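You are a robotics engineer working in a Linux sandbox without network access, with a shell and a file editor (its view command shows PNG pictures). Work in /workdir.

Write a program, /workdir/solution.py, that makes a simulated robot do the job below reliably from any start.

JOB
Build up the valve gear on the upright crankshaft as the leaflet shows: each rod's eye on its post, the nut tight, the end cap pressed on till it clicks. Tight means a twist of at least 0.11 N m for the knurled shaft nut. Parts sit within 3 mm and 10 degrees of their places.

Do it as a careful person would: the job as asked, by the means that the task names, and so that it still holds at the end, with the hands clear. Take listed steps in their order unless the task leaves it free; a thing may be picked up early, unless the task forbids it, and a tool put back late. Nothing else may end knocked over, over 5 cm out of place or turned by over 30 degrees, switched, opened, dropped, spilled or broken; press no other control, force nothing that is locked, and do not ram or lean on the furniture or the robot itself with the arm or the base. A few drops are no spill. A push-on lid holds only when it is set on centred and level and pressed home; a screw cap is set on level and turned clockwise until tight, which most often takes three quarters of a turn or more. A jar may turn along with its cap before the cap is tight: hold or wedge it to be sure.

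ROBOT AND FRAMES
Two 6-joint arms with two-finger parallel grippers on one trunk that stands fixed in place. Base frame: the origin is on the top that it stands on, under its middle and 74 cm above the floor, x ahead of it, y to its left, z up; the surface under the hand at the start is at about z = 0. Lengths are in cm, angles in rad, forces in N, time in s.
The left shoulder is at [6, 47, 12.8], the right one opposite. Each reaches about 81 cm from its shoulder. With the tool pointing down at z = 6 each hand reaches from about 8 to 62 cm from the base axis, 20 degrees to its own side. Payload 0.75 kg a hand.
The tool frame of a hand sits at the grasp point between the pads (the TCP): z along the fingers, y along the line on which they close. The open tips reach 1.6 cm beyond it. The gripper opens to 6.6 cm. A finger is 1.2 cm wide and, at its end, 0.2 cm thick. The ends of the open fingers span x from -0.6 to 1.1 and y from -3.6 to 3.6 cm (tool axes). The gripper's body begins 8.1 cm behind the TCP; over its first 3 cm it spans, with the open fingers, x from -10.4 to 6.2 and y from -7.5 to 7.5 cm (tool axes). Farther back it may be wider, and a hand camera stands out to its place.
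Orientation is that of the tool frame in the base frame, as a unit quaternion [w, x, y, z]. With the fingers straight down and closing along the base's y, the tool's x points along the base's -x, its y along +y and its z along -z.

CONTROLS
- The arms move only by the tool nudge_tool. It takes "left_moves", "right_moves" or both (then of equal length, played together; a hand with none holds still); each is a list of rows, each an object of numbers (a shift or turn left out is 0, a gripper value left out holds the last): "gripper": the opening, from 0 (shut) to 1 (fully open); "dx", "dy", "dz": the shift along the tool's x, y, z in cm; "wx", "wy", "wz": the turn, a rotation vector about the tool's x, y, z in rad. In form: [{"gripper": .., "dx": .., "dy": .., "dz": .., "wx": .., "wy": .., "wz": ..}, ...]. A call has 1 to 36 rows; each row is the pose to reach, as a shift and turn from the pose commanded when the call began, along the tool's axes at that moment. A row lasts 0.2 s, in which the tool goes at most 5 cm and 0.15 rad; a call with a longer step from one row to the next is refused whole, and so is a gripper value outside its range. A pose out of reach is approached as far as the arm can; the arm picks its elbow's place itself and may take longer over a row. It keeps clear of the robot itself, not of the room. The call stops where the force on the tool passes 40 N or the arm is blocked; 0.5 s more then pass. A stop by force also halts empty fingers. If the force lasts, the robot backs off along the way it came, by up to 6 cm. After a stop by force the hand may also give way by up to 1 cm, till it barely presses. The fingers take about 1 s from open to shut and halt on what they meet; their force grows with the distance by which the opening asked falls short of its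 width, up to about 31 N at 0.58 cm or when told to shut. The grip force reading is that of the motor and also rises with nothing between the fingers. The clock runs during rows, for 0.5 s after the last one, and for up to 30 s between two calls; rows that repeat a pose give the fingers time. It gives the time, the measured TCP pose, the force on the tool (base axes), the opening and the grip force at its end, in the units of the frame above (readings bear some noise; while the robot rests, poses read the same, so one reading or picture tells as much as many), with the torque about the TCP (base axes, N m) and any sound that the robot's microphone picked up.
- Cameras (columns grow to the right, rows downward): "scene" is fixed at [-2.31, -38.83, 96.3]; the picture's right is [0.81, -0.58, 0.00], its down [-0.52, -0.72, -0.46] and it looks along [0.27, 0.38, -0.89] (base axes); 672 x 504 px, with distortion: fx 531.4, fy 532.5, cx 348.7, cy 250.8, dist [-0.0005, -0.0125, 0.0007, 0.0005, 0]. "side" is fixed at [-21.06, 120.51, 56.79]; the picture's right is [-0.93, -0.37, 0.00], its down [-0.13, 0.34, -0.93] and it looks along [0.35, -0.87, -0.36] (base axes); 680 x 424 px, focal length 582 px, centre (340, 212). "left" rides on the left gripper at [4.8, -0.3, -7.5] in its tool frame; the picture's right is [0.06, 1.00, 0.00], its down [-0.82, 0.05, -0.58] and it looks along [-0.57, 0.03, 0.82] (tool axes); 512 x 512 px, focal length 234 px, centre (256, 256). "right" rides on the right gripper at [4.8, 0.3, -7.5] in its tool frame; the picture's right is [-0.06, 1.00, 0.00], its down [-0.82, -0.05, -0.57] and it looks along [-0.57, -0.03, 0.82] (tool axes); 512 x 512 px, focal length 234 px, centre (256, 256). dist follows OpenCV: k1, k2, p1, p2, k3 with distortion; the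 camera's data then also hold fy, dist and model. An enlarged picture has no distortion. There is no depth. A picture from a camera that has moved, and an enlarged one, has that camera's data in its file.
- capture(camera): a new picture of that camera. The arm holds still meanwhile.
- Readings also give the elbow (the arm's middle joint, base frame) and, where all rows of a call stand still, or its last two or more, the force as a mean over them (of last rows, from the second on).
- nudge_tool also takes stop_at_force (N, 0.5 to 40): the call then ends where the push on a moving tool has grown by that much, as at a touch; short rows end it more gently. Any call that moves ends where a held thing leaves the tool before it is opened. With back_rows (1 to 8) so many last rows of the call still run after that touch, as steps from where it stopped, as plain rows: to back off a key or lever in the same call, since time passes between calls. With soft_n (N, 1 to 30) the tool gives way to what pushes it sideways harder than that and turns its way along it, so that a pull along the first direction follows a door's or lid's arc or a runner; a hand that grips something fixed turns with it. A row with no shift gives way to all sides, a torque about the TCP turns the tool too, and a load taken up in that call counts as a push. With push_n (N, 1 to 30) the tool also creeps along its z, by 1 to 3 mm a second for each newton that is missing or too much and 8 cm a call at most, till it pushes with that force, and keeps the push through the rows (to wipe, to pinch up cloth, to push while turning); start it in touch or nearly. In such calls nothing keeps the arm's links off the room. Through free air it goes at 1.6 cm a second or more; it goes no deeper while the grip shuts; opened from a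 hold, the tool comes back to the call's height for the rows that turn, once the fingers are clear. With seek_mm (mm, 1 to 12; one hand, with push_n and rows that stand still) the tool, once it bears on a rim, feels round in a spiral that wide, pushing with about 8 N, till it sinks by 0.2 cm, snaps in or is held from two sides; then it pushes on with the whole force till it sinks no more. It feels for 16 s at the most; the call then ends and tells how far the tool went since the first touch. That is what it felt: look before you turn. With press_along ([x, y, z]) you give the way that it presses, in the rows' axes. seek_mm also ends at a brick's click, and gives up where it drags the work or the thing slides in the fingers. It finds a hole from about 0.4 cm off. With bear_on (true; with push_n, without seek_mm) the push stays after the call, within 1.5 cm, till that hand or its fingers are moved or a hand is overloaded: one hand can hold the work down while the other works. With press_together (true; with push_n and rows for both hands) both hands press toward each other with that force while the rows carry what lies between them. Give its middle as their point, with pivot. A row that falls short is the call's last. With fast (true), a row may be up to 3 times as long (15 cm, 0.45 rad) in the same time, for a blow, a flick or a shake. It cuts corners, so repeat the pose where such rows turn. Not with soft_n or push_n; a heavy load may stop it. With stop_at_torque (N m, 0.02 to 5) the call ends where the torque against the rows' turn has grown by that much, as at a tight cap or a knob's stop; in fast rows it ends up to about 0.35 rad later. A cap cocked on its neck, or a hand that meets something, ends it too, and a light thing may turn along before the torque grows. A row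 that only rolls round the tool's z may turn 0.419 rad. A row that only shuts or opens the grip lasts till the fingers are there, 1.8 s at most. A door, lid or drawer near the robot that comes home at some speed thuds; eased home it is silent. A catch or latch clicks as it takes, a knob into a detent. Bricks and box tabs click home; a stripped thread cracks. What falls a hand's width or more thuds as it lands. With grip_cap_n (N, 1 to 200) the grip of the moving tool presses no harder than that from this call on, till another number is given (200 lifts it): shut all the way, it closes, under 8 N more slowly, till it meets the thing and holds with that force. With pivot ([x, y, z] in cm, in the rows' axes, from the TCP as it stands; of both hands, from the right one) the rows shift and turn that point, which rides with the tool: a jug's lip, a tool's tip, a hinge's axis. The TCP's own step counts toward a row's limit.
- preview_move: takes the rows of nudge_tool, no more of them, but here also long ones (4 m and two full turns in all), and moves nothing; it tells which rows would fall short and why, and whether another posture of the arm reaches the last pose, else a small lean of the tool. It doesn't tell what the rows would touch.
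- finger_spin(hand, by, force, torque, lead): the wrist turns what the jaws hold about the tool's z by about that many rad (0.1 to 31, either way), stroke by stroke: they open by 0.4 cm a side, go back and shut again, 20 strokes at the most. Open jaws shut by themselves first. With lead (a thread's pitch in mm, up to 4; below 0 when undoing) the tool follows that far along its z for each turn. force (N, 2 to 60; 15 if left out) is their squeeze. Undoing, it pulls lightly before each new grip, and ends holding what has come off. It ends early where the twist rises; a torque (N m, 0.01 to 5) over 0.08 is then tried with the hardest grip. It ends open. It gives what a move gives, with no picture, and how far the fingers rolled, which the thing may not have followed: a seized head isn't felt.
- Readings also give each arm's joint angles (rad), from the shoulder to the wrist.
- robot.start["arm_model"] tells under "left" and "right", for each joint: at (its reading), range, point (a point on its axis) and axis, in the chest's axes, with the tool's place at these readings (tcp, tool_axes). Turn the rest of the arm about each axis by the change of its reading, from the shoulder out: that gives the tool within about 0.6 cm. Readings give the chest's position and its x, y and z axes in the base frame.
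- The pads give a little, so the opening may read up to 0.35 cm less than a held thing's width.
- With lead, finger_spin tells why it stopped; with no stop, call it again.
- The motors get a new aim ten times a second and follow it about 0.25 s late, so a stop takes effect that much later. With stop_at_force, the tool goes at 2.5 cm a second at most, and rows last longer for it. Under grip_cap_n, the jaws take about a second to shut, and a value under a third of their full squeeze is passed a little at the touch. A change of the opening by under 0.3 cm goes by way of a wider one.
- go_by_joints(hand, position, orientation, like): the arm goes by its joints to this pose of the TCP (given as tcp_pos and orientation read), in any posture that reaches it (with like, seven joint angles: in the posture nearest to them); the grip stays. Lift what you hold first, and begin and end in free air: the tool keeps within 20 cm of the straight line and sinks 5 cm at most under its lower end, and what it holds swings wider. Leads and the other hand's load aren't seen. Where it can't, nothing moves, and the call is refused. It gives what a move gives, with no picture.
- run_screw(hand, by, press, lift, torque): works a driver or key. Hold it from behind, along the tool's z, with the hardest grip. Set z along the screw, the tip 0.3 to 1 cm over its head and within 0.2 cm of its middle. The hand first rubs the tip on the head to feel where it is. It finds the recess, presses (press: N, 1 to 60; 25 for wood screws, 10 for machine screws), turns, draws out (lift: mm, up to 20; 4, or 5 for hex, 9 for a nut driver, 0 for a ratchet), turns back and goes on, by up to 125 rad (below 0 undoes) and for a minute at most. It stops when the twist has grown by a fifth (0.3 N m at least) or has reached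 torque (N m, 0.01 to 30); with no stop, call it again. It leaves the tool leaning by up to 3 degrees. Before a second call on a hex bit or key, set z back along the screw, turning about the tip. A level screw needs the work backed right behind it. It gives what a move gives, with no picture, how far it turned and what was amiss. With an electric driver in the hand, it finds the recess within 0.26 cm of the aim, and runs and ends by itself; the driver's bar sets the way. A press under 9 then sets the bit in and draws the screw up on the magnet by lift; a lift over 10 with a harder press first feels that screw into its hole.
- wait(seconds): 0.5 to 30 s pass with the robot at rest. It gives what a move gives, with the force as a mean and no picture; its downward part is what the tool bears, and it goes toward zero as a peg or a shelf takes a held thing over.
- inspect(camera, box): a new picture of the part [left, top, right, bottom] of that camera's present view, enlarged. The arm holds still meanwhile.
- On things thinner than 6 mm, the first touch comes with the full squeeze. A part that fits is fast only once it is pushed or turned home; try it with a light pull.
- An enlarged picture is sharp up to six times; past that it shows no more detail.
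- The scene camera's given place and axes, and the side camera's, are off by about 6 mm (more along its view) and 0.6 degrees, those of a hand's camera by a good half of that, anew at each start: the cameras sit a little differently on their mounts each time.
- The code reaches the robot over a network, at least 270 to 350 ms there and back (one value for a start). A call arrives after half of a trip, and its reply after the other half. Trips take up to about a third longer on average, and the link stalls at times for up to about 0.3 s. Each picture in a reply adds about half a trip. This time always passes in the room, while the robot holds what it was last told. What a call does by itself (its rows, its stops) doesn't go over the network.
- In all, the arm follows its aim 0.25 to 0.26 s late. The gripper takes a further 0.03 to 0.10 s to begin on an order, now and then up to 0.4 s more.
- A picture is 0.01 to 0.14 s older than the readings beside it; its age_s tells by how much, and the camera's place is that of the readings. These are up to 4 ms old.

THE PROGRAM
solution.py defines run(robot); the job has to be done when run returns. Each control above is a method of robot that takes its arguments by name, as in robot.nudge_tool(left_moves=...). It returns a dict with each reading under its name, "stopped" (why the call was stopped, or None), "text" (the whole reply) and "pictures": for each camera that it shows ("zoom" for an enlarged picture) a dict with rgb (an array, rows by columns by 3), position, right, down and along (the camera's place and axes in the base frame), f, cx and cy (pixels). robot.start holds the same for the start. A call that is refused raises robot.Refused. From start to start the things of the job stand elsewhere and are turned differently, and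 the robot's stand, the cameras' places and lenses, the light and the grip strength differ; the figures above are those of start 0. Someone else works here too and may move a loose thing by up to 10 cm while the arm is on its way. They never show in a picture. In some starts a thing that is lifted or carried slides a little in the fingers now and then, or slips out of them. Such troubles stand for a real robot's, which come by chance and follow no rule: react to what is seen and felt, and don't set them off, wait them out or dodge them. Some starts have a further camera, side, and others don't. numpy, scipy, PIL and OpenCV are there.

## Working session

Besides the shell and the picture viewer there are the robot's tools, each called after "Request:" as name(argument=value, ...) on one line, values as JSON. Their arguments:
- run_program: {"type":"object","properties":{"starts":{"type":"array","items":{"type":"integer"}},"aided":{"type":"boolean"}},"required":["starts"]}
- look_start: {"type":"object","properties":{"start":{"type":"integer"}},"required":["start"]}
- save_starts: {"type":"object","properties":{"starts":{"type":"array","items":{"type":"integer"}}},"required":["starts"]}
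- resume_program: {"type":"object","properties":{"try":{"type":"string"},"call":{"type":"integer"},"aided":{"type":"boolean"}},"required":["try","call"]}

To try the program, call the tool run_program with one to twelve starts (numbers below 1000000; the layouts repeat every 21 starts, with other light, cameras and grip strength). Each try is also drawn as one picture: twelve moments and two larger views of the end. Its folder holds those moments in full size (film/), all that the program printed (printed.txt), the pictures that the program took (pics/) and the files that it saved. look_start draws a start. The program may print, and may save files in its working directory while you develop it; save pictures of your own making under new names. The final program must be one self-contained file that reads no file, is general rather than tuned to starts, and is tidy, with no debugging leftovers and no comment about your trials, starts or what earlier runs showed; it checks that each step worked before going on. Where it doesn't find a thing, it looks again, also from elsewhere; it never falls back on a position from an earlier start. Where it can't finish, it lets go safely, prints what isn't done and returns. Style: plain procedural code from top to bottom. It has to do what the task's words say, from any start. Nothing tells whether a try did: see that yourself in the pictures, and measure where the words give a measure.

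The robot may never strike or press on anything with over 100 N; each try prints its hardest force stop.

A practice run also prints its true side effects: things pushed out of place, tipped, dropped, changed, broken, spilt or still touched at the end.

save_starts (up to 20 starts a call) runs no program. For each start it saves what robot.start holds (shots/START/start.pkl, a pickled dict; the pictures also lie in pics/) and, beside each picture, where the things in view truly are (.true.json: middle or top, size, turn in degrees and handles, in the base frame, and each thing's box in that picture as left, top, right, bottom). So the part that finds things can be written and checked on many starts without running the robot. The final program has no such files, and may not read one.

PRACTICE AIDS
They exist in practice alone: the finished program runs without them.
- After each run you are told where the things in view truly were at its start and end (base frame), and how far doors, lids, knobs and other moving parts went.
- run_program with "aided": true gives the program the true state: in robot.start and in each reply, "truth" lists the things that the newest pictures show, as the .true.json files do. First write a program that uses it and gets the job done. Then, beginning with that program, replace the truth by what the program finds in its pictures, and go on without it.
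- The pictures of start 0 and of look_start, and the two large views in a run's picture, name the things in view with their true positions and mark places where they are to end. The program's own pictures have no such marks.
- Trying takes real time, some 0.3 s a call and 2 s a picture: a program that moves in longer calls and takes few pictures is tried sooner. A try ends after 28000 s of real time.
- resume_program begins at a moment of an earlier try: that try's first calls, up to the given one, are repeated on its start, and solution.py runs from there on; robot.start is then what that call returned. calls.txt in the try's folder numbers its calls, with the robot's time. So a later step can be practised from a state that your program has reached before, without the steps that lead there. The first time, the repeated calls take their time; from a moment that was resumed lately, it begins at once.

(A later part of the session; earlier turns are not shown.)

Request:
run_program(starts=[0,1,11,6], aided=true)

```text
start 0: the program ran to its end; ended at 74 s after 54 calls; force stops 0; side effects: none; picture: runs/006_start0/film.png
truly, at the start (base frame, cm): bronze bearing bush middle [20.5, 36.0, 0.6], turned -38.0 degrees; bright eccentric sheave middle [44.0, 5.9, 0.6], turned 143.0 degrees; bronze strap rod middle [56.6, 24.0, 0.5], turned 31.0 degrees; black eccentric sheave middle [26.9, 26.6, 1.0], turned -104.0 degrees; bronze strap rod middle [34.8, 42.4, 0.9], turned -96.0 degrees; flanged steel collar middle [47.2, 15.3, 0.6], turned 73.0 degrees; brass pump sheave middle [47.4, -31.8, 0.6], turned 73.0 degrees; green pump rod middle [42.0, 39.4, 0.9], turned -90.0 degrees; flanged steel collar middle [13.4, -2.5, 0.6], turned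 62.0 degrees; solid flywheel middle [17.7, -25.8, 0.7], turned -89.0 degrees; black drive coupling middle [49.0, -0.4, 0.5], turned 126.0 degrees; knurled shaft nut middle [25.4, -10.0, 1.0], turned -91.0 degrees; domed end cap middle [39.9, -17.4, 1.2], turned -143.0 degrees; crankshaft stand middle [30.5, 9.5, 9.8], turned -90.0 degrees; shallow grey tray middle [35.0, -16.5, 0.7], turned -90.0 degrees; shallow red tray middle [35.0, 35.5, 0.7], turned -90.0 degrees
truly, at the end (base frame, cm): bronze bearing bush middle [20.5, 36.0, 0.6], turned -38.0 degrees; bright eccentric sheave middle [44.0, 5.9, 0.6], turned 143.0 degrees; bronze strap rod middle [56.6, 24.0, 0.5], turned 31.0 degrees; black eccentric sheave middle [26.9, 26.6, 1.0], turned -104.0 degrees; bronze strap rod middle [34.8, 42.4, 0.9], turned -96.0 degrees; flanged steel collar middle [47.2, 15.3, 0.6], turned 73.0 degrees; brass pump sheave middle [47.4, -31.8, 0.6], turned 73.0 degrees; green pump rod middle [42.0, 39.4, 0.9], turned -90.0 degrees; flanged steel collar middle [13.4, -2.5, 0.6], turned 62.0 degrees; solid flywheel middle [17.7, -25.8, 0.7], turned -89.0 degrees; black drive coupling middle [49.0, -0.4, 0.5], turned 126.0 degrees; knurled shaft nut middle [25.4, -10.0, 1.0], turned -91.0 degrees; crankshaft stand middle [30.5, 9.5, 9.8], turned -90.0 degrees; shallow grey tray middle [35.0, -16.5, 0.7], turned -90.0 degrees; shallow red tray middle [35.0, 35.5, 0.7], turned -90.0 degrees; valve gear leaflet middle [62.8, -7.6, 13.3], turned -91.0 degrees
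3.8]
ax2 0.2 32.1 perr [-0.03  0.16 -0.65] qerr mrad [-1.7  2.6 18.4  0.1 -7.6 -0.6] F [-4.7, 5.6, -4.1]
ax2 0.2 33.1 perr [-0.04  0.22 -0.7 ] qerr mrad [-1.9  2.3 20.5 -0.8 -6.7 -0.8] F [-3.7, 5.5, -4.8]
ax2 0.2 34.2 perr [-0.07  0.21 -0.75] qerr mrad [-1.6  2.9 21.4  0.1 -6.4 -0.5] F [-3.4, 5.8, -4.7]
ax2 -0.2 35.3 perr [-0.07  0.2  -0.54] qerr mrad [-1.   2.6 14.7 -0.8 -1.2  0.1] F [-3.8, 3.2, -2.2]
ax2 -0.2 36.4 perr [-0.04  0.16 -0.34] qerr mrad [-0.6  3.7  6.6 -1.7  4.   0.4] F [0.2, 0.3, 3.0]
ax2 -0.2 37.4 perr [ 0.03  0.07 -0.18] qerr mrad [-0.8  5.  -0.5 -1.8  5.4 -1.5] F [0.1, -0.8, 3.3]
ax2 -0.2 38.4 perr [-0.    0.08 -0.28] qerr mrad [ 0.2  5.8  1.8 -2.6  4.9 -0.6] F [1.0, -1.8, 2.7]
ax2 -0.2 39.5 perr [-0.01  0.06 -0.33] qerr mrad [ 0.2  7.4  1.3 -1.7  5.6 -1.4] F [0.5, -2.2, 4.1]
ax2 -0.2 40.5 perr [-0.    0.08 -0.31] qerr mrad [ 0.6  7.8  0.2 -3.5  7.2 -1.1] F [1.5, -3.0, 3.4]
ax2 -0.2 41.6 perr [ 0.04  0.01 -0.23] qerr mrad [ 0.3  8.9 -3.9 -2.6  7.6  1.4] F [0.7, -1.2, 3.8]
ax2 -0.2 42.6 perr [ 0.05  0.05 -0.3 ] qerr mrad [-0.9  9.1 -1.9 -1.7  7.1  0.2] F [0.9, -2.4, 3.1]
dither 0.03 12 1 46.0 perr [ 0.02  0.02 -0.71] qerr mrad [ 0.2 12.1  7.9 -1.7 -1.2 -1.5] F [-2.4, 2.7, -2.4]
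back 48.1 perr [ 0.06 -0.02 -0.36] qerr mrad [-1.  13.7 -5.9  0.  10.1 -7. ] F [1.3, -1.9, 3.5]
dither 0.03 12 2 53.9 perr [ 0.07  0.07 -0.8 ] qerr mrad [-3.4 13.4  9.2  1.8 -1.1 -4.9] F [2.4, -2.5, 1.5]
back 56.2 perr [ 0.1   0.03 -0.55] qerr mrad [-3.  14.1 -0.1  0.9  5.6 -6.3] F [2.4, -4.1, 3.3]
dither 0.02 8 2 60.5 perr [ 0.01  0.02 -0.96] qerr mrad [-0.1 16.1 11.1 -0.8 -2.1  1. ] F [1.9, -4.3, 1.0]
back 62.7 perr [ 0.02 -0.07 -0.61] qerr mrad [ 1.4 14.7  1.1 -1.7  3.  -0.2] F [2.6, -3.8, 2.7]
wall 78.81363725662231
 t 69.2 left p [24.19 17.9  25.16] err [ 0.19 -0.1  -0.84] [1.26 0.8  0.  ] F [1.7, -3.5, -0.2] T [-0.16, -0.11, 0.0] w 2.61 0.1 q [1.012, -0.033, 0.0, 1.534, 0.0, 1.669, 1.011]
 t 69.2 right p [ 24.67 -11.33  27.94] err [ 0.67  0.67 -2.06] [-8.07  9.09 -2.82] F [-0.8, -2.2, -2.8] T [0.12, -0.02, -0.08] w 6.6 0.0 q [0.813, -0.229, 0.0, 1.862, 0.703, 1.009, -0.862]
 t 73.8 left p [24.14 17.91 25.17] err [ 0.14 -0.09 -0.83] [1.22 0.57 0.28] F [3.4, -4.7, 2.8] T [0.14, 0.17, -0.01] w 2.61 0.1 q [1.014, -0.037, 0.0, 1.536, -0.002, 1.667, -0.553]
 t 73.8 right p [ 24.68 -11.3   28.04] err [ 0.68  0.7  -1.96] [-7.97  8.99 -2.79] F [-0.1, -1.0, -1.8] T [0.13, -0.01, -0.05] w 6.6 0.1 q [0.813, -0.229, 0.0, 1.861, 0.703, 1.011, -0.862]
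wall 95.97835636138916

start 1: the program ran to its end; ended at 61 s after 47 calls; force stops 0; side effects: none; picture: runs/006_start1/film.png
truly, at the start (base frame, cm): bronze bearing bush middle [53.9, 15.4, 0.6], turned 16.0 degrees; bright eccentric sheave middle [15.1, 24.7, 0.6], turned -87.0 degrees; bronze strap rod middle [31.7, 21.6, 0.9], turned -25.0 degrees; black eccentric sheave middle [47.8, 9.7, 0.6], turned -19.0 degrees; bronze strap rod middle [35.0, 33.7, 0.9], turned -90.0 degrees; flanged steel collar middle [14.6, -33.2, 0.6], turned -149.0 degrees; brass pump sheave middle [28.7, -11.7, 1.0], turned 71.0 degrees; green pump rod middle [42.0, 34.4, 0.9], turned -90.0 degrees; flanged steel collar middle [44.4, 2.3, 0.6], turned -114.0 degrees; solid flywheel middle [42.2, -39.5, 0.7], turned -123.0 degrees; black drive coupling middle [43.6, -12.4, 0.9], turned -72.0 degrees; knurled shaft nut middle [18.6, -2.5, 0.6], turned -101.0 degrees; domed end cap middle [48.5, -15.8, 0.8], turned -169.0 degrees; crankshaft stand middle [30.5, 4.5, 9.8], turned -90.0 degrees; shallow grey tray middle [35.0, -21.5, 0.7], turned -90.0 degrees; shallow red tray middle [35.0, 30.5, 0.7], turned -90.0 degrees
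truly, at the end (base frame, cm): bronze bearing bush middle [53.9, 15.4, 0.6], turned 16.0 degrees; bright eccentric sheave middle [15.1, 24.7, 0.6], turned -87.0 degrees; bronze strap rod middle [31.7, 21.6, 0.9], turned -25.0 degrees; black eccentric sheave middle [47.8, 9.7, 0.6], turned -19.0 degrees; bronze strap rod middle [35.0, 33.7, 0.9], turned -90.0 degrees; flanged steel collar middle [14.6, -33.2, 0.6], turned -149.0 degrees; brass pump sheave middle [28.7, -11.7, 1.0], turned 71.0 degrees; green pump rod middle [42.0, 34.4, 0.9], turned -90.0 degrees; flanged steel collar middle [44.4, 2.3, 0.6], turned -114.0 degrees; solid flywheel middle [42.2, -39.5, 0.7], turned -123.0 degrees; black drive coupling middle [43.6, -12.4, 0.9], turned -72.0 degrees; knurled shaft nut middle [18.6, -2.5, 0.6], turned -101.0 degrees; domed end cap middle [48.5, -15.8, 0.8], turned -169.0 degrees; crankshaft stand middle [30.5, 4.5, 9.8], turned -90.0 degrees; shallow grey tray middle [35.0, -21.5, 0.7], turned -90.0 degrees; shallow red tray middle [35.0, 30.5, 0.7], turned -90.0 degrees
2.  -3.7  1.6] F [-2.0, 3.9, -3.8]
ax1 -0.2 23.7 perr [-0.03  0.19 -0.98] qerr mrad [-1.5  7.2 22.7 -0.5 -6.6 -0.4] F [-2.7, 5.4, -4.5]
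ax1 -0.2 24.7 perr [-0.02  0.22 -0.64] qerr mrad [-1.5  2.9 17.4 -1.7 -3.2 -0.5] F [-4.7, 8.2, -5.0]
ax1 -0.2 25.7 perr [-0.01  0.21 -0.64] qerr mrad [-1.6  3.3 16.7 -1.6 -3.  -0.6] F [-5.1, 8.3, -5.5]
ax1 -0.2 26.7 perr [ 0.02  0.19 -0.69] qerr mrad [-1.9  4.4 16.9 -1.6 -4.2  0.8] F [-5.0, 8.2, -6.8]
ax1 -0.2 27.7 perr [ 0.02  0.25 -0.67] qerr mrad [-2.7  2.4 19.1 -1.6 -4.4  0.1] F [-4.8, 9.2, -5.8]
ax1 -0.2 28.7 perr [ 0.01  0.17 -0.74] qerr mrad [-1.5  4.5 18.4 -1.5 -5.7  1.2] F [-4.9, 8.5, -5.9]
ax2 0.2 29.8 perr [-0.03  0.21 -0.77] qerr mrad [-1.2  2.  23.  -1.5 -7.9  1.5] F [-3.6, 7.8, -4.4]
ax2 0.2 30.8 perr [ 0.02  0.1  -0.76] qerr mrad [-0.9  6.6 16.1 -1.5 -5.5  1.8] F [-4.6, 7.3, -5.3]
ax2 0.2 31.9 perr [ 0.01  0.14 -0.81] qerr mrad [-1.6  5.9 18.7 -0.5 -5.8  1.2] F [-5.0, 7.6, -5.0]
ax2 0.2 33.0 perr [-0.02  0.14 -0.84] qerr mrad [-0.6  3.6 23.1 -1.5 -9.6  2.1] F [-5.3, 7.5, -5.4]
ax2 -0.2 34.0 perr [ 0.02  0.1  -0.51] qerr mrad [-1.7  6.9  7.2  0.2  2.1  1.3] F [-0.5, 0.3, 0.9]
ax2 -0.2 35.0 perr [ 0.09 -0.   -0.4 ] qerr mrad [-1.   9.6 -0.6 -1.8  3.6  1.7] F [2.5, -3.8, 3.6]
ax2 -0.2 36.0 perr [ 0.08 -0.01 -0.42] qerr mrad [-0.6  9.7 -0.1 -1.8  3.   2. ] F [1.9, -3.1, 3.4]
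ax2 -0.2 37.0 perr [ 0.08 -0.01 -0.38] qerr mrad [-0.6 10.  -1.8 -1.8  4.5  2. ] F [2.3, -3.5, 4.3]
ax2 -0.2 38.0 perr [ 0.1  -0.02 -0.38] qerr mrad [-1.4 12.1 -4.9 -0.8  7.2  1.4] F [2.7, -3.5, 3.6]
ax2 -0.2 39.1 perr [ 0.09  0.01 -0.45] qerr mrad [-0.8 11.5 -1.6 -2.5  5.5  1.9] F [2.6, -4.5, 3.6]
ax2 -0.2 40.1 perr [ 0.09 -0.02 -0.48] qerr mrad [-0.4 12.4 -2.  -2.5  5.   2.2] F [2.6, -4.8, 3.9]
ax2 -0.2 41.1 perr [ 0.11 -0.05 -0.56] qerr mrad [-0.4 13.6 -1.1 -2.5  2.9  2.2] F [3.0, -4.3, 4.9]
dither 0.03 12 1 44.5 perr [ 0.11 -0.05 -0.78] qerr mrad [-1.4 15.6  3.5 -0.5 -0.2 -0.3] F [2.1, -3.0, 1.2]
back 46.5 perr [ 0.08 -0.06 -0.51] qerr mrad [-0.2 14.9 -4.5 -1.5  6.8 -1.9] F [2.1, -3.1, 3.8]
dither 0.03 12 2 52.4 perr [-0.01 -0.02 -0.84] qerr mrad [ 1.3 16.2  4.6 -1.9  3.5 -0.4] F [-0.3, -0.6, -0.4]
back 54.4 perr [ 0.16  0.01 -0.62] qerr mrad [-3.  15.1 -1.1 -0.6  4.9 -6.4] F [3.4, -5.6, 4.3]
dither 0.02 8 2 58.6 perr [-0.03 -0.04 -1.09] qerr mrad [ 1.  18.4  9.8  0.2 -0.4 -0.6] F [-1.3, 1.7, -3.7]
back 60.6 perr [-0.01 -0.1  -0.77] qerr mrad [ 1.9 17.   1.1 -1.2  3.5 -1.5] F [3.8, -6.7, 3.5]
wall 73.4446771144867
wall 73.44468331336975

start 11: the program ran to its end; ended at 65 s after 47 calls; force stops 0; side effects: none; picture: runs/006_start11/film.png
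truly, at the start (base frame, cm): bronze bearing bush middle [36.3, 4.5, 0.6], turned -173.0 degrees; bright eccentric sheave middle [14.0, 18.0, 0.6], turned 174.0 degrees; bronze strap rod middle [13.5, 26.1, 0.5], turned 174.0 degrees; black eccentric sheave middle [53.4, 25.7, 0.6], turned 114.0 degrees; bronze strap rod middle [26.0, 39.2, 0.9], turned 42.0 degrees; flanged steel collar middle [13.8, -23.5, 0.6], turned -124.0 degrees; brass pump sheave middle [13.9, -30.8, 0.6], turned -155.0 degrees; green pump rod middle [38.8, 19.2, 0.5], turned 4.0 degrees; flanged steel collar middle [30.0, -9.1, 1.0], turned -136.0 degrees; solid flywheel middle [37.8, -12.8, 1.1], turned -1.0 degrees; black drive coupling middle [14.8, -2.5, 0.5], turned -161.0 degrees; knurled shaft nut middle [22.5, -19.3, 1.0], turned 48.0 degrees; domed end cap middle [16.4, 3.1, 0.8], turned -21.0 degrees; shallow grey tray middle [30.0, -16.5, 0.7], turned -90.0 degrees; crankshaft stand middle [25.5, 9.5, 9.8], turned -90.0 degrees; valve gear leaflet middle [56.3, -8.8, 13.3], turned -85.0 degrees
truly, at the end (base frame, cm): bronze bearing bush middle [36.3, 4.5, 0.6], turned -173.0 degrees; bright eccentric sheave middle [14.0, 18.0, 0.6], turned 174.0 degrees; bronze strap rod middle [13.5, 26.1, 0.5], turned 174.0 degrees; black eccentric sheave middle [53.4, 25.7, 0.6], turned 114.0 degrees; bronze strap rod middle [26.0, 39.2, 0.9], turned 42.0 degrees; flanged steel collar middle [13.8, -23.5, 0.6], turned -124.0 degrees; brass pump sheave middle [13.9, -30.8, 0.6], turned -155.0 degrees; green pump rod middle [38.8, 19.2, 0.5], turned 4.0 degrees; flanged steel collar middle [30.0, -9.1, 1.0], turned -136.0 degrees; solid flywheel middle [37.8, -12.8, 1.1], turned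 -1.0 degrees; black drive coupling middle [14.8, -2.5, 0.5], turned -161.0 degrees; knurled shaft nut middle [22.5, -19.3, 1.0], turned 48.0 degrees; domed end cap middle [16.4, 3.1, 0.8], turned -21.0 degrees; crankshaft stand middle [25.5, 9.5, 9.8], turned -90.0 degrees; shallow grey tray middle [30.0, -16.5, 0.7], turned -90.0 degrees; valve gear leaflet middle [56.3, -8.8, 13.3], turned -85.0 degrees
  0.4 -2.2 -3.3] F [0.0, 1.4, -2.1]
ax1 -0.2 25.6 perr [ 0.06  0.19 -0.79] qerr mrad [-4.9  9.4 14.4  1.5 -2.4 -3.7] F [-3.5, 4.5, -4.4]
ax1 -0.2 26.6 perr [ 0.01  0.28 -0.66] qerr mrad [-5.3  2.9 18.4  1.6 -4.3 -4. ] F [-4.4, 5.9, -4.0]
ax1 -0.2 27.8 perr [-0.05  0.24 -0.62] qerr mrad [-3.4  2.8 17.1  1.7 -3.  -2.2] F [-4.1, 6.0, -2.8]
ax1 -0.2 28.9 perr [-0.    0.27 -0.62] qerr mrad [-4.4  1.7 18.6  0.8 -5.1 -3.2] F [-4.2, 6.9, -4.2]
ax1 -0.2 29.9 perr [-0.06  0.23 -0.6 ] qerr mrad [-2.6  1.6 18.   0.9 -4.4 -1.4] F [-4.2, 6.3, -4.7]
ax1 -0.2 31.0 perr [-0.03  0.26 -0.61] qerr mrad [-3.6  1.3 18.7  0.9 -4.8 -2.4] F [-3.9, 6.6, -3.2]
ax2 0.2 32.1 perr [-0.01  0.22 -0.6 ] qerr mrad [-4.4  2.1 17.4  2.7 -5.2 -3.1] F [-4.4, 6.5, -4.2]
ax2 0.2 33.2 perr [ 0.02  0.17 -0.6 ] qerr mrad [-4.3  4.  14.9  2.7 -4.6 -2.9] F [-4.2, 6.4, -3.4]
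ax2 0.2 34.2 perr [-0.02  0.22 -0.69] qerr mrad [-3.7  3.3 18.8  1.8 -5.1 -2.4] F [-3.6, 6.5, -5.3]
ax2 0.2 35.4 perr [-0.    0.17 -0.59] qerr mrad [-2.9  4.  14.6  0.9 -3.4 -1.7] F [-4.1, 6.3, -4.9]
ax2 -0.2 36.5 perr [-0.    0.12 -0.38] qerr mrad [-2.2  6.1  4.8  0.9  4.3 -1. ] F [-0.6, 1.8, 1.6]
ax2 -0.2 37.6 perr [ 0.07  0.06 -0.27] qerr mrad [-3.3  4.6  3.   1.8  0.4 -2. ] F [1.5, -2.2, 3.4]
ax2 -0.2 38.6 perr [ 0.07  0.04 -0.28] qerr mrad [-3.   5.2  2.6  1.8  0.3 -1.7] F [1.7, -1.9, 2.7]
ax2 -0.2 39.7 perr [ 0.09 -0.01 -0.29] qerr mrad [-2.7  7.1  0.4  1.8  0.5 -1.4] F [1.5, -1.7, 2.3]
ax2 -0.2 40.9 perr [ 0.04  0.04 -0.33] qerr mrad [-2.3  7.7  0.9  1.8  3.9 -3.8] F [1.9, -1.9, 3.5]
ax2 -0.2 42.0 perr [ 0.04  0.02 -0.36] qerr mrad [-2.1  8.3  1.1  1.8  3.1 -3.5] F [1.4, -1.8, 3.4]
ax2 -0.2 43.2 perr [ 0.07 -0.   -0.35] qerr mrad [-2.4  9.6 -0.8  1.8  3.8 -3.9] F [2.0, -2.3, 3.5]
ax2 -0.2 44.2 perr [ 0.1  -0.02 -0.32] qerr mrad [-2.3  9.6 -1.9  0.9  3.  -3.8] F [2.0, -2.0, 3.4]
dither 0.03 12 1 47.8 perr [ 0.01 -0.05 -0.73] qerr mrad [ 0.9 15.1  4.6 -0.8  0.8  2. ] F [1.4, -1.4, 1.1]
back 49.9 perr [ 0.1  -0.03 -0.57] qerr mrad [-1.7 14.6 -0.1  0.   3.4 -3.3] F [2.5, -3.0, 3.5]
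dither 0.03 12 2 55.8 perr [ 0.06 -0.11 -0.74] qerr mrad [-0.2 14.1  6.2  1.  -5.1 -1.7] F [3.5, -4.4, 3.5]
back 58.0 perr [ 0.1  -0.04 -0.75] qerr mrad [-2.  12.9  8.2  0.9 -5.9 -5.3] F [3.9, -5.5, 3.2]
dither 0.02 8 2 62.3 perr [ 0.05  0.04 -0.88] qerr mrad [-0.7 15.1  9.7 -1.7 -1.5 -4.1] F [0.1, -0.7, -1.9]
back 64.5 perr [ 0.11  0.03 -0.62] qerr mrad [-2.3 14.9  1.3 -0.9  4.4 -5.7] F [3.8, -4.6, 4.5]
wall 78.40887212753296
wall 78.40887784957886

start 6: the program ran to its end; ended at 62 s after 47 calls; force stops 0; side effects: none; picture: runs/006_start6/film.png
truly, at the start (base frame, cm): bronze bearing bush middle [20.7, 32.9, 0.6], turned -97.0 degrees; bright eccentric sheave middle [30.5, 22.6, 1.0], turned -15.0 degrees; bronze strap rod middle [45.5, 4.6, 0.5], turned -113.0 degrees; black eccentric sheave middle [19.0, 26.6, 0.6], turned 92.0 degrees; bronze strap rod middle [15.3, 14.5, 0.5], turned -101.0 degrees; flanged steel collar middle [32.5, -18.0, 1.0], turned 2.0 degrees; brass pump sheave middle [18.6, 1.1, 0.6], turned -176.0 degrees; green pump rod middle [37.7, 36.7, 0.9], turned -131.0 degrees; flanged steel collar middle [42.5, -39.3, 0.6], turned -104.0 degrees; solid flywheel middle [11.5, -28.2, 0.7], turned 19.0 degrees; black drive coupling middle [28.0, -23.8, 0.9], turned -91.0 degrees; knurled shaft nut middle [40.6, -4.9, 0.6], turned 40.0 degrees; domed end cap middle [38.7, -27.1, 1.2], turned 75.0 degrees; shallow grey tray middle [35.0, -21.5, 0.7], turned -90.0 degrees; crankshaft stand middle [30.5, 4.5, 9.8], turned -90.0 degrees; shallow red tray middle [35.0, 30.5, 0.7], turned -90.0 degrees
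truly, at the end (base frame, cm): bronze bearing bush middle [20.7, 32.9, 0.6], turned -97.0 degrees; bright eccentric sheave middle [30.5, 22.6, 1.0], turned -15.0 degrees; bronze strap rod middle [45.5, 4.6, 0.5], turned -113.0 degrees; black eccentric sheave middle [19.0, 26.6, 0.6], turned 92.0 degrees; bronze strap rod middle [15.3, 14.5, 0.5], turned -101.0 degrees; flanged steel collar middle [32.5, -18.0, 1.0], turned 2.0 degrees; brass pump sheave middle [18.6, 1.1, 0.6], turned -176.0 degrees; green pump rod middle [37.7, 36.7, 0.9], turned -131.0 degrees; flanged steel collar middle [42.5, -39.3, 0.6], turned -104.0 degrees; solid flywheel middle [11.5, -28.2, 0.7], turned 19.0 degrees; black drive coupling middle [28.0, -23.8, 0.9], turned -91.0 degrees; knurled shaft nut middle [40.6, -4.9, 0.6], turned 40.0 degrees; domed end cap middle [38.7, -27.1, 1.2], turned 75.0 degrees; crankshaft stand middle [30.5, 4.5, 9.8], turned -90.0 degrees; shallow grey tray middle [35.0, -21.5, 0.7], turned -90.0 degrees; shallow red tray middle [35.0, 30.5, 0.7], turned -90.0 degrees
 -1.1 -1.3 -6.2] F [1.7, -2.0, 0.0]
ax1 -0.2 24.4 perr [ 0.06  0.15 -1.06] qerr mrad [-2.4 12.1 18.4 -1.3 -4.5 -5.9] F [-2.5, 3.9, -3.6]
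ax1 -0.2 25.4 perr [-0.    0.22 -0.96] qerr mrad [-2.5  6.8 22.5 -0.5 -6.  -5.8] F [-3.6, 6.4, -4.6]
ax1 -0.2 26.5 perr [ 0.03  0.23 -0.7 ] qerr mrad [-2.1  2.  20.7 -2.7 -7.3 -5.7] F [-4.1, 7.4, -5.0]
ax1 -0.2 27.5 perr [ 0.03  0.31 -0.76] qerr mrad [-3.6  0.4 25.1 -1.7 -8.3 -7.1] F [-4.1, 8.6, -4.6]
ax1 -0.2 28.6 perr [-0.01  0.17 -0.62] qerr mrad [-0.6  3.3 16.1 -2.6 -4.  -4.2] F [-4.4, 8.9, -4.9]
ax1 -0.2 29.6 perr [-0.09  0.24 -0.69] qerr mrad [ 0.1 -0.9 24.6 -2.5 -8.3 -3.5] F [-4.5, 8.2, -5.4]
ax2 0.2 30.7 perr [-0.09  0.2  -0.67] qerr mrad [ 0.6  0.3 22.2 -2.5 -7.  -3. ] F [-4.5, 8.1, -5.2]
ax2 0.2 31.7 perr [-0.08  0.18 -0.74] qerr mrad [ 0.6  0.6 24.  -2.5 -9.3 -3. ] F [-4.9, 9.0, -4.5]
ax2 0.2 32.8 perr [-0.08  0.21 -0.78] qerr mrad [-0.2  0.6 25.5 -1.5 -8.9 -3.7] F [-4.9, 8.1, -5.0]
ax2 0.2 33.8 perr [-0.09  0.16 -0.69] qerr mrad [ 1.1  0.9 22.  -2.5 -7.5 -2.6] F [-4.1, 8.7, -5.6]
ax2 -0.2 34.9 perr [-0.09  0.15 -0.48] qerr mrad [ 1.2  2.5 12.5 -2.5  0.3 -2.5] F [-0.8, 1.0, 0.9]
ax2 -0.2 35.9 perr [-0.02  0.06 -0.38] qerr mrad [ 0.2  3.3  7.9 -1.1 -1.3 -3.3] F [2.0, -2.8, 2.7]
ax2 -0.2 37.0 perr [-0.    0.03 -0.46] qerr mrad [ 0.5  6.6  5.9 -1.8  0.2 -3.1] F [2.0, -3.0, 3.2]
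ax2 -0.2 38.1 perr [-0.01  0.03 -0.44] qerr mrad [ 0.7  6.6  5.2 -1.8  0.9 -2.9] F [1.7, -3.9, 3.5]
ax2 -0.2 39.2 perr [-0.02  0.05 -0.63] qerr mrad [ 0.2  6.4 11.9 -0.8 -3.9 -3.2] F [3.4, -5.1, 4.0]
ax2 -0.2 40.2 perr [-0.    0.03 -0.54] qerr mrad [ 0.   7.9  6.6 -0.8 -0.1 -3.4] F [1.7, -5.1, 3.9]
ax2 -0.2 41.3 perr [ 0.02 -0.   -0.44] qerr mrad [-0.   9.8  0.6 -0.8  4.1 -3.4] F [2.2, -3.2, 3.1]
ax2 -0.2 42.3 perr [ 0.02 -0.05 -0.46] qerr mrad [ 1.  10.1  0.7 -1.8  1.8 -2.5] F [2.0, -2.7, 3.4]
dither 0.03 12 1 45.8 perr [-0.   -0.   -1.01] qerr mrad [ 0.4 16.6  9.8 -0.8 -0.3  1.5] F [3.5, -5.9, 1.8]
back 47.9 perr [ 0.02 -0.11 -0.64] qerr mrad [ 1.1 16.2 -2.2 -0.5  4.8 -0.5] F [2.1, -4.8, 3.9]
dither 0.03 12 2 53.7 perr [ 0.13  0.04 -1.12] qerr mrad [-2.3 19.6  9.1 -1.7  0.1 -4. ] F [3.9, -6.3, 1.9]
back 55.8 perr [-0.03 -0.11 -0.92] qerr mrad [ 1.5 19.1  3.1  0.8  2.9 -4.5] F [4.9, -6.5, 3.9]
dither 0.02 8 2 60.1 perr [-0.09  0.07 -0.98] qerr mrad [ 0.5 11.9 15.7  0.9 -2.5  3.5] F [-0.9, 0.2, -1.7]
back 62.1 perr [ 0.05 -0.03 -0.49] qerr mrad [-1.1 10.5  1.2  0.9  1.7  0.2] F [2.2, -3.8, 4.0]
wall 73.52179741859436
wall 73.52180242538452
```

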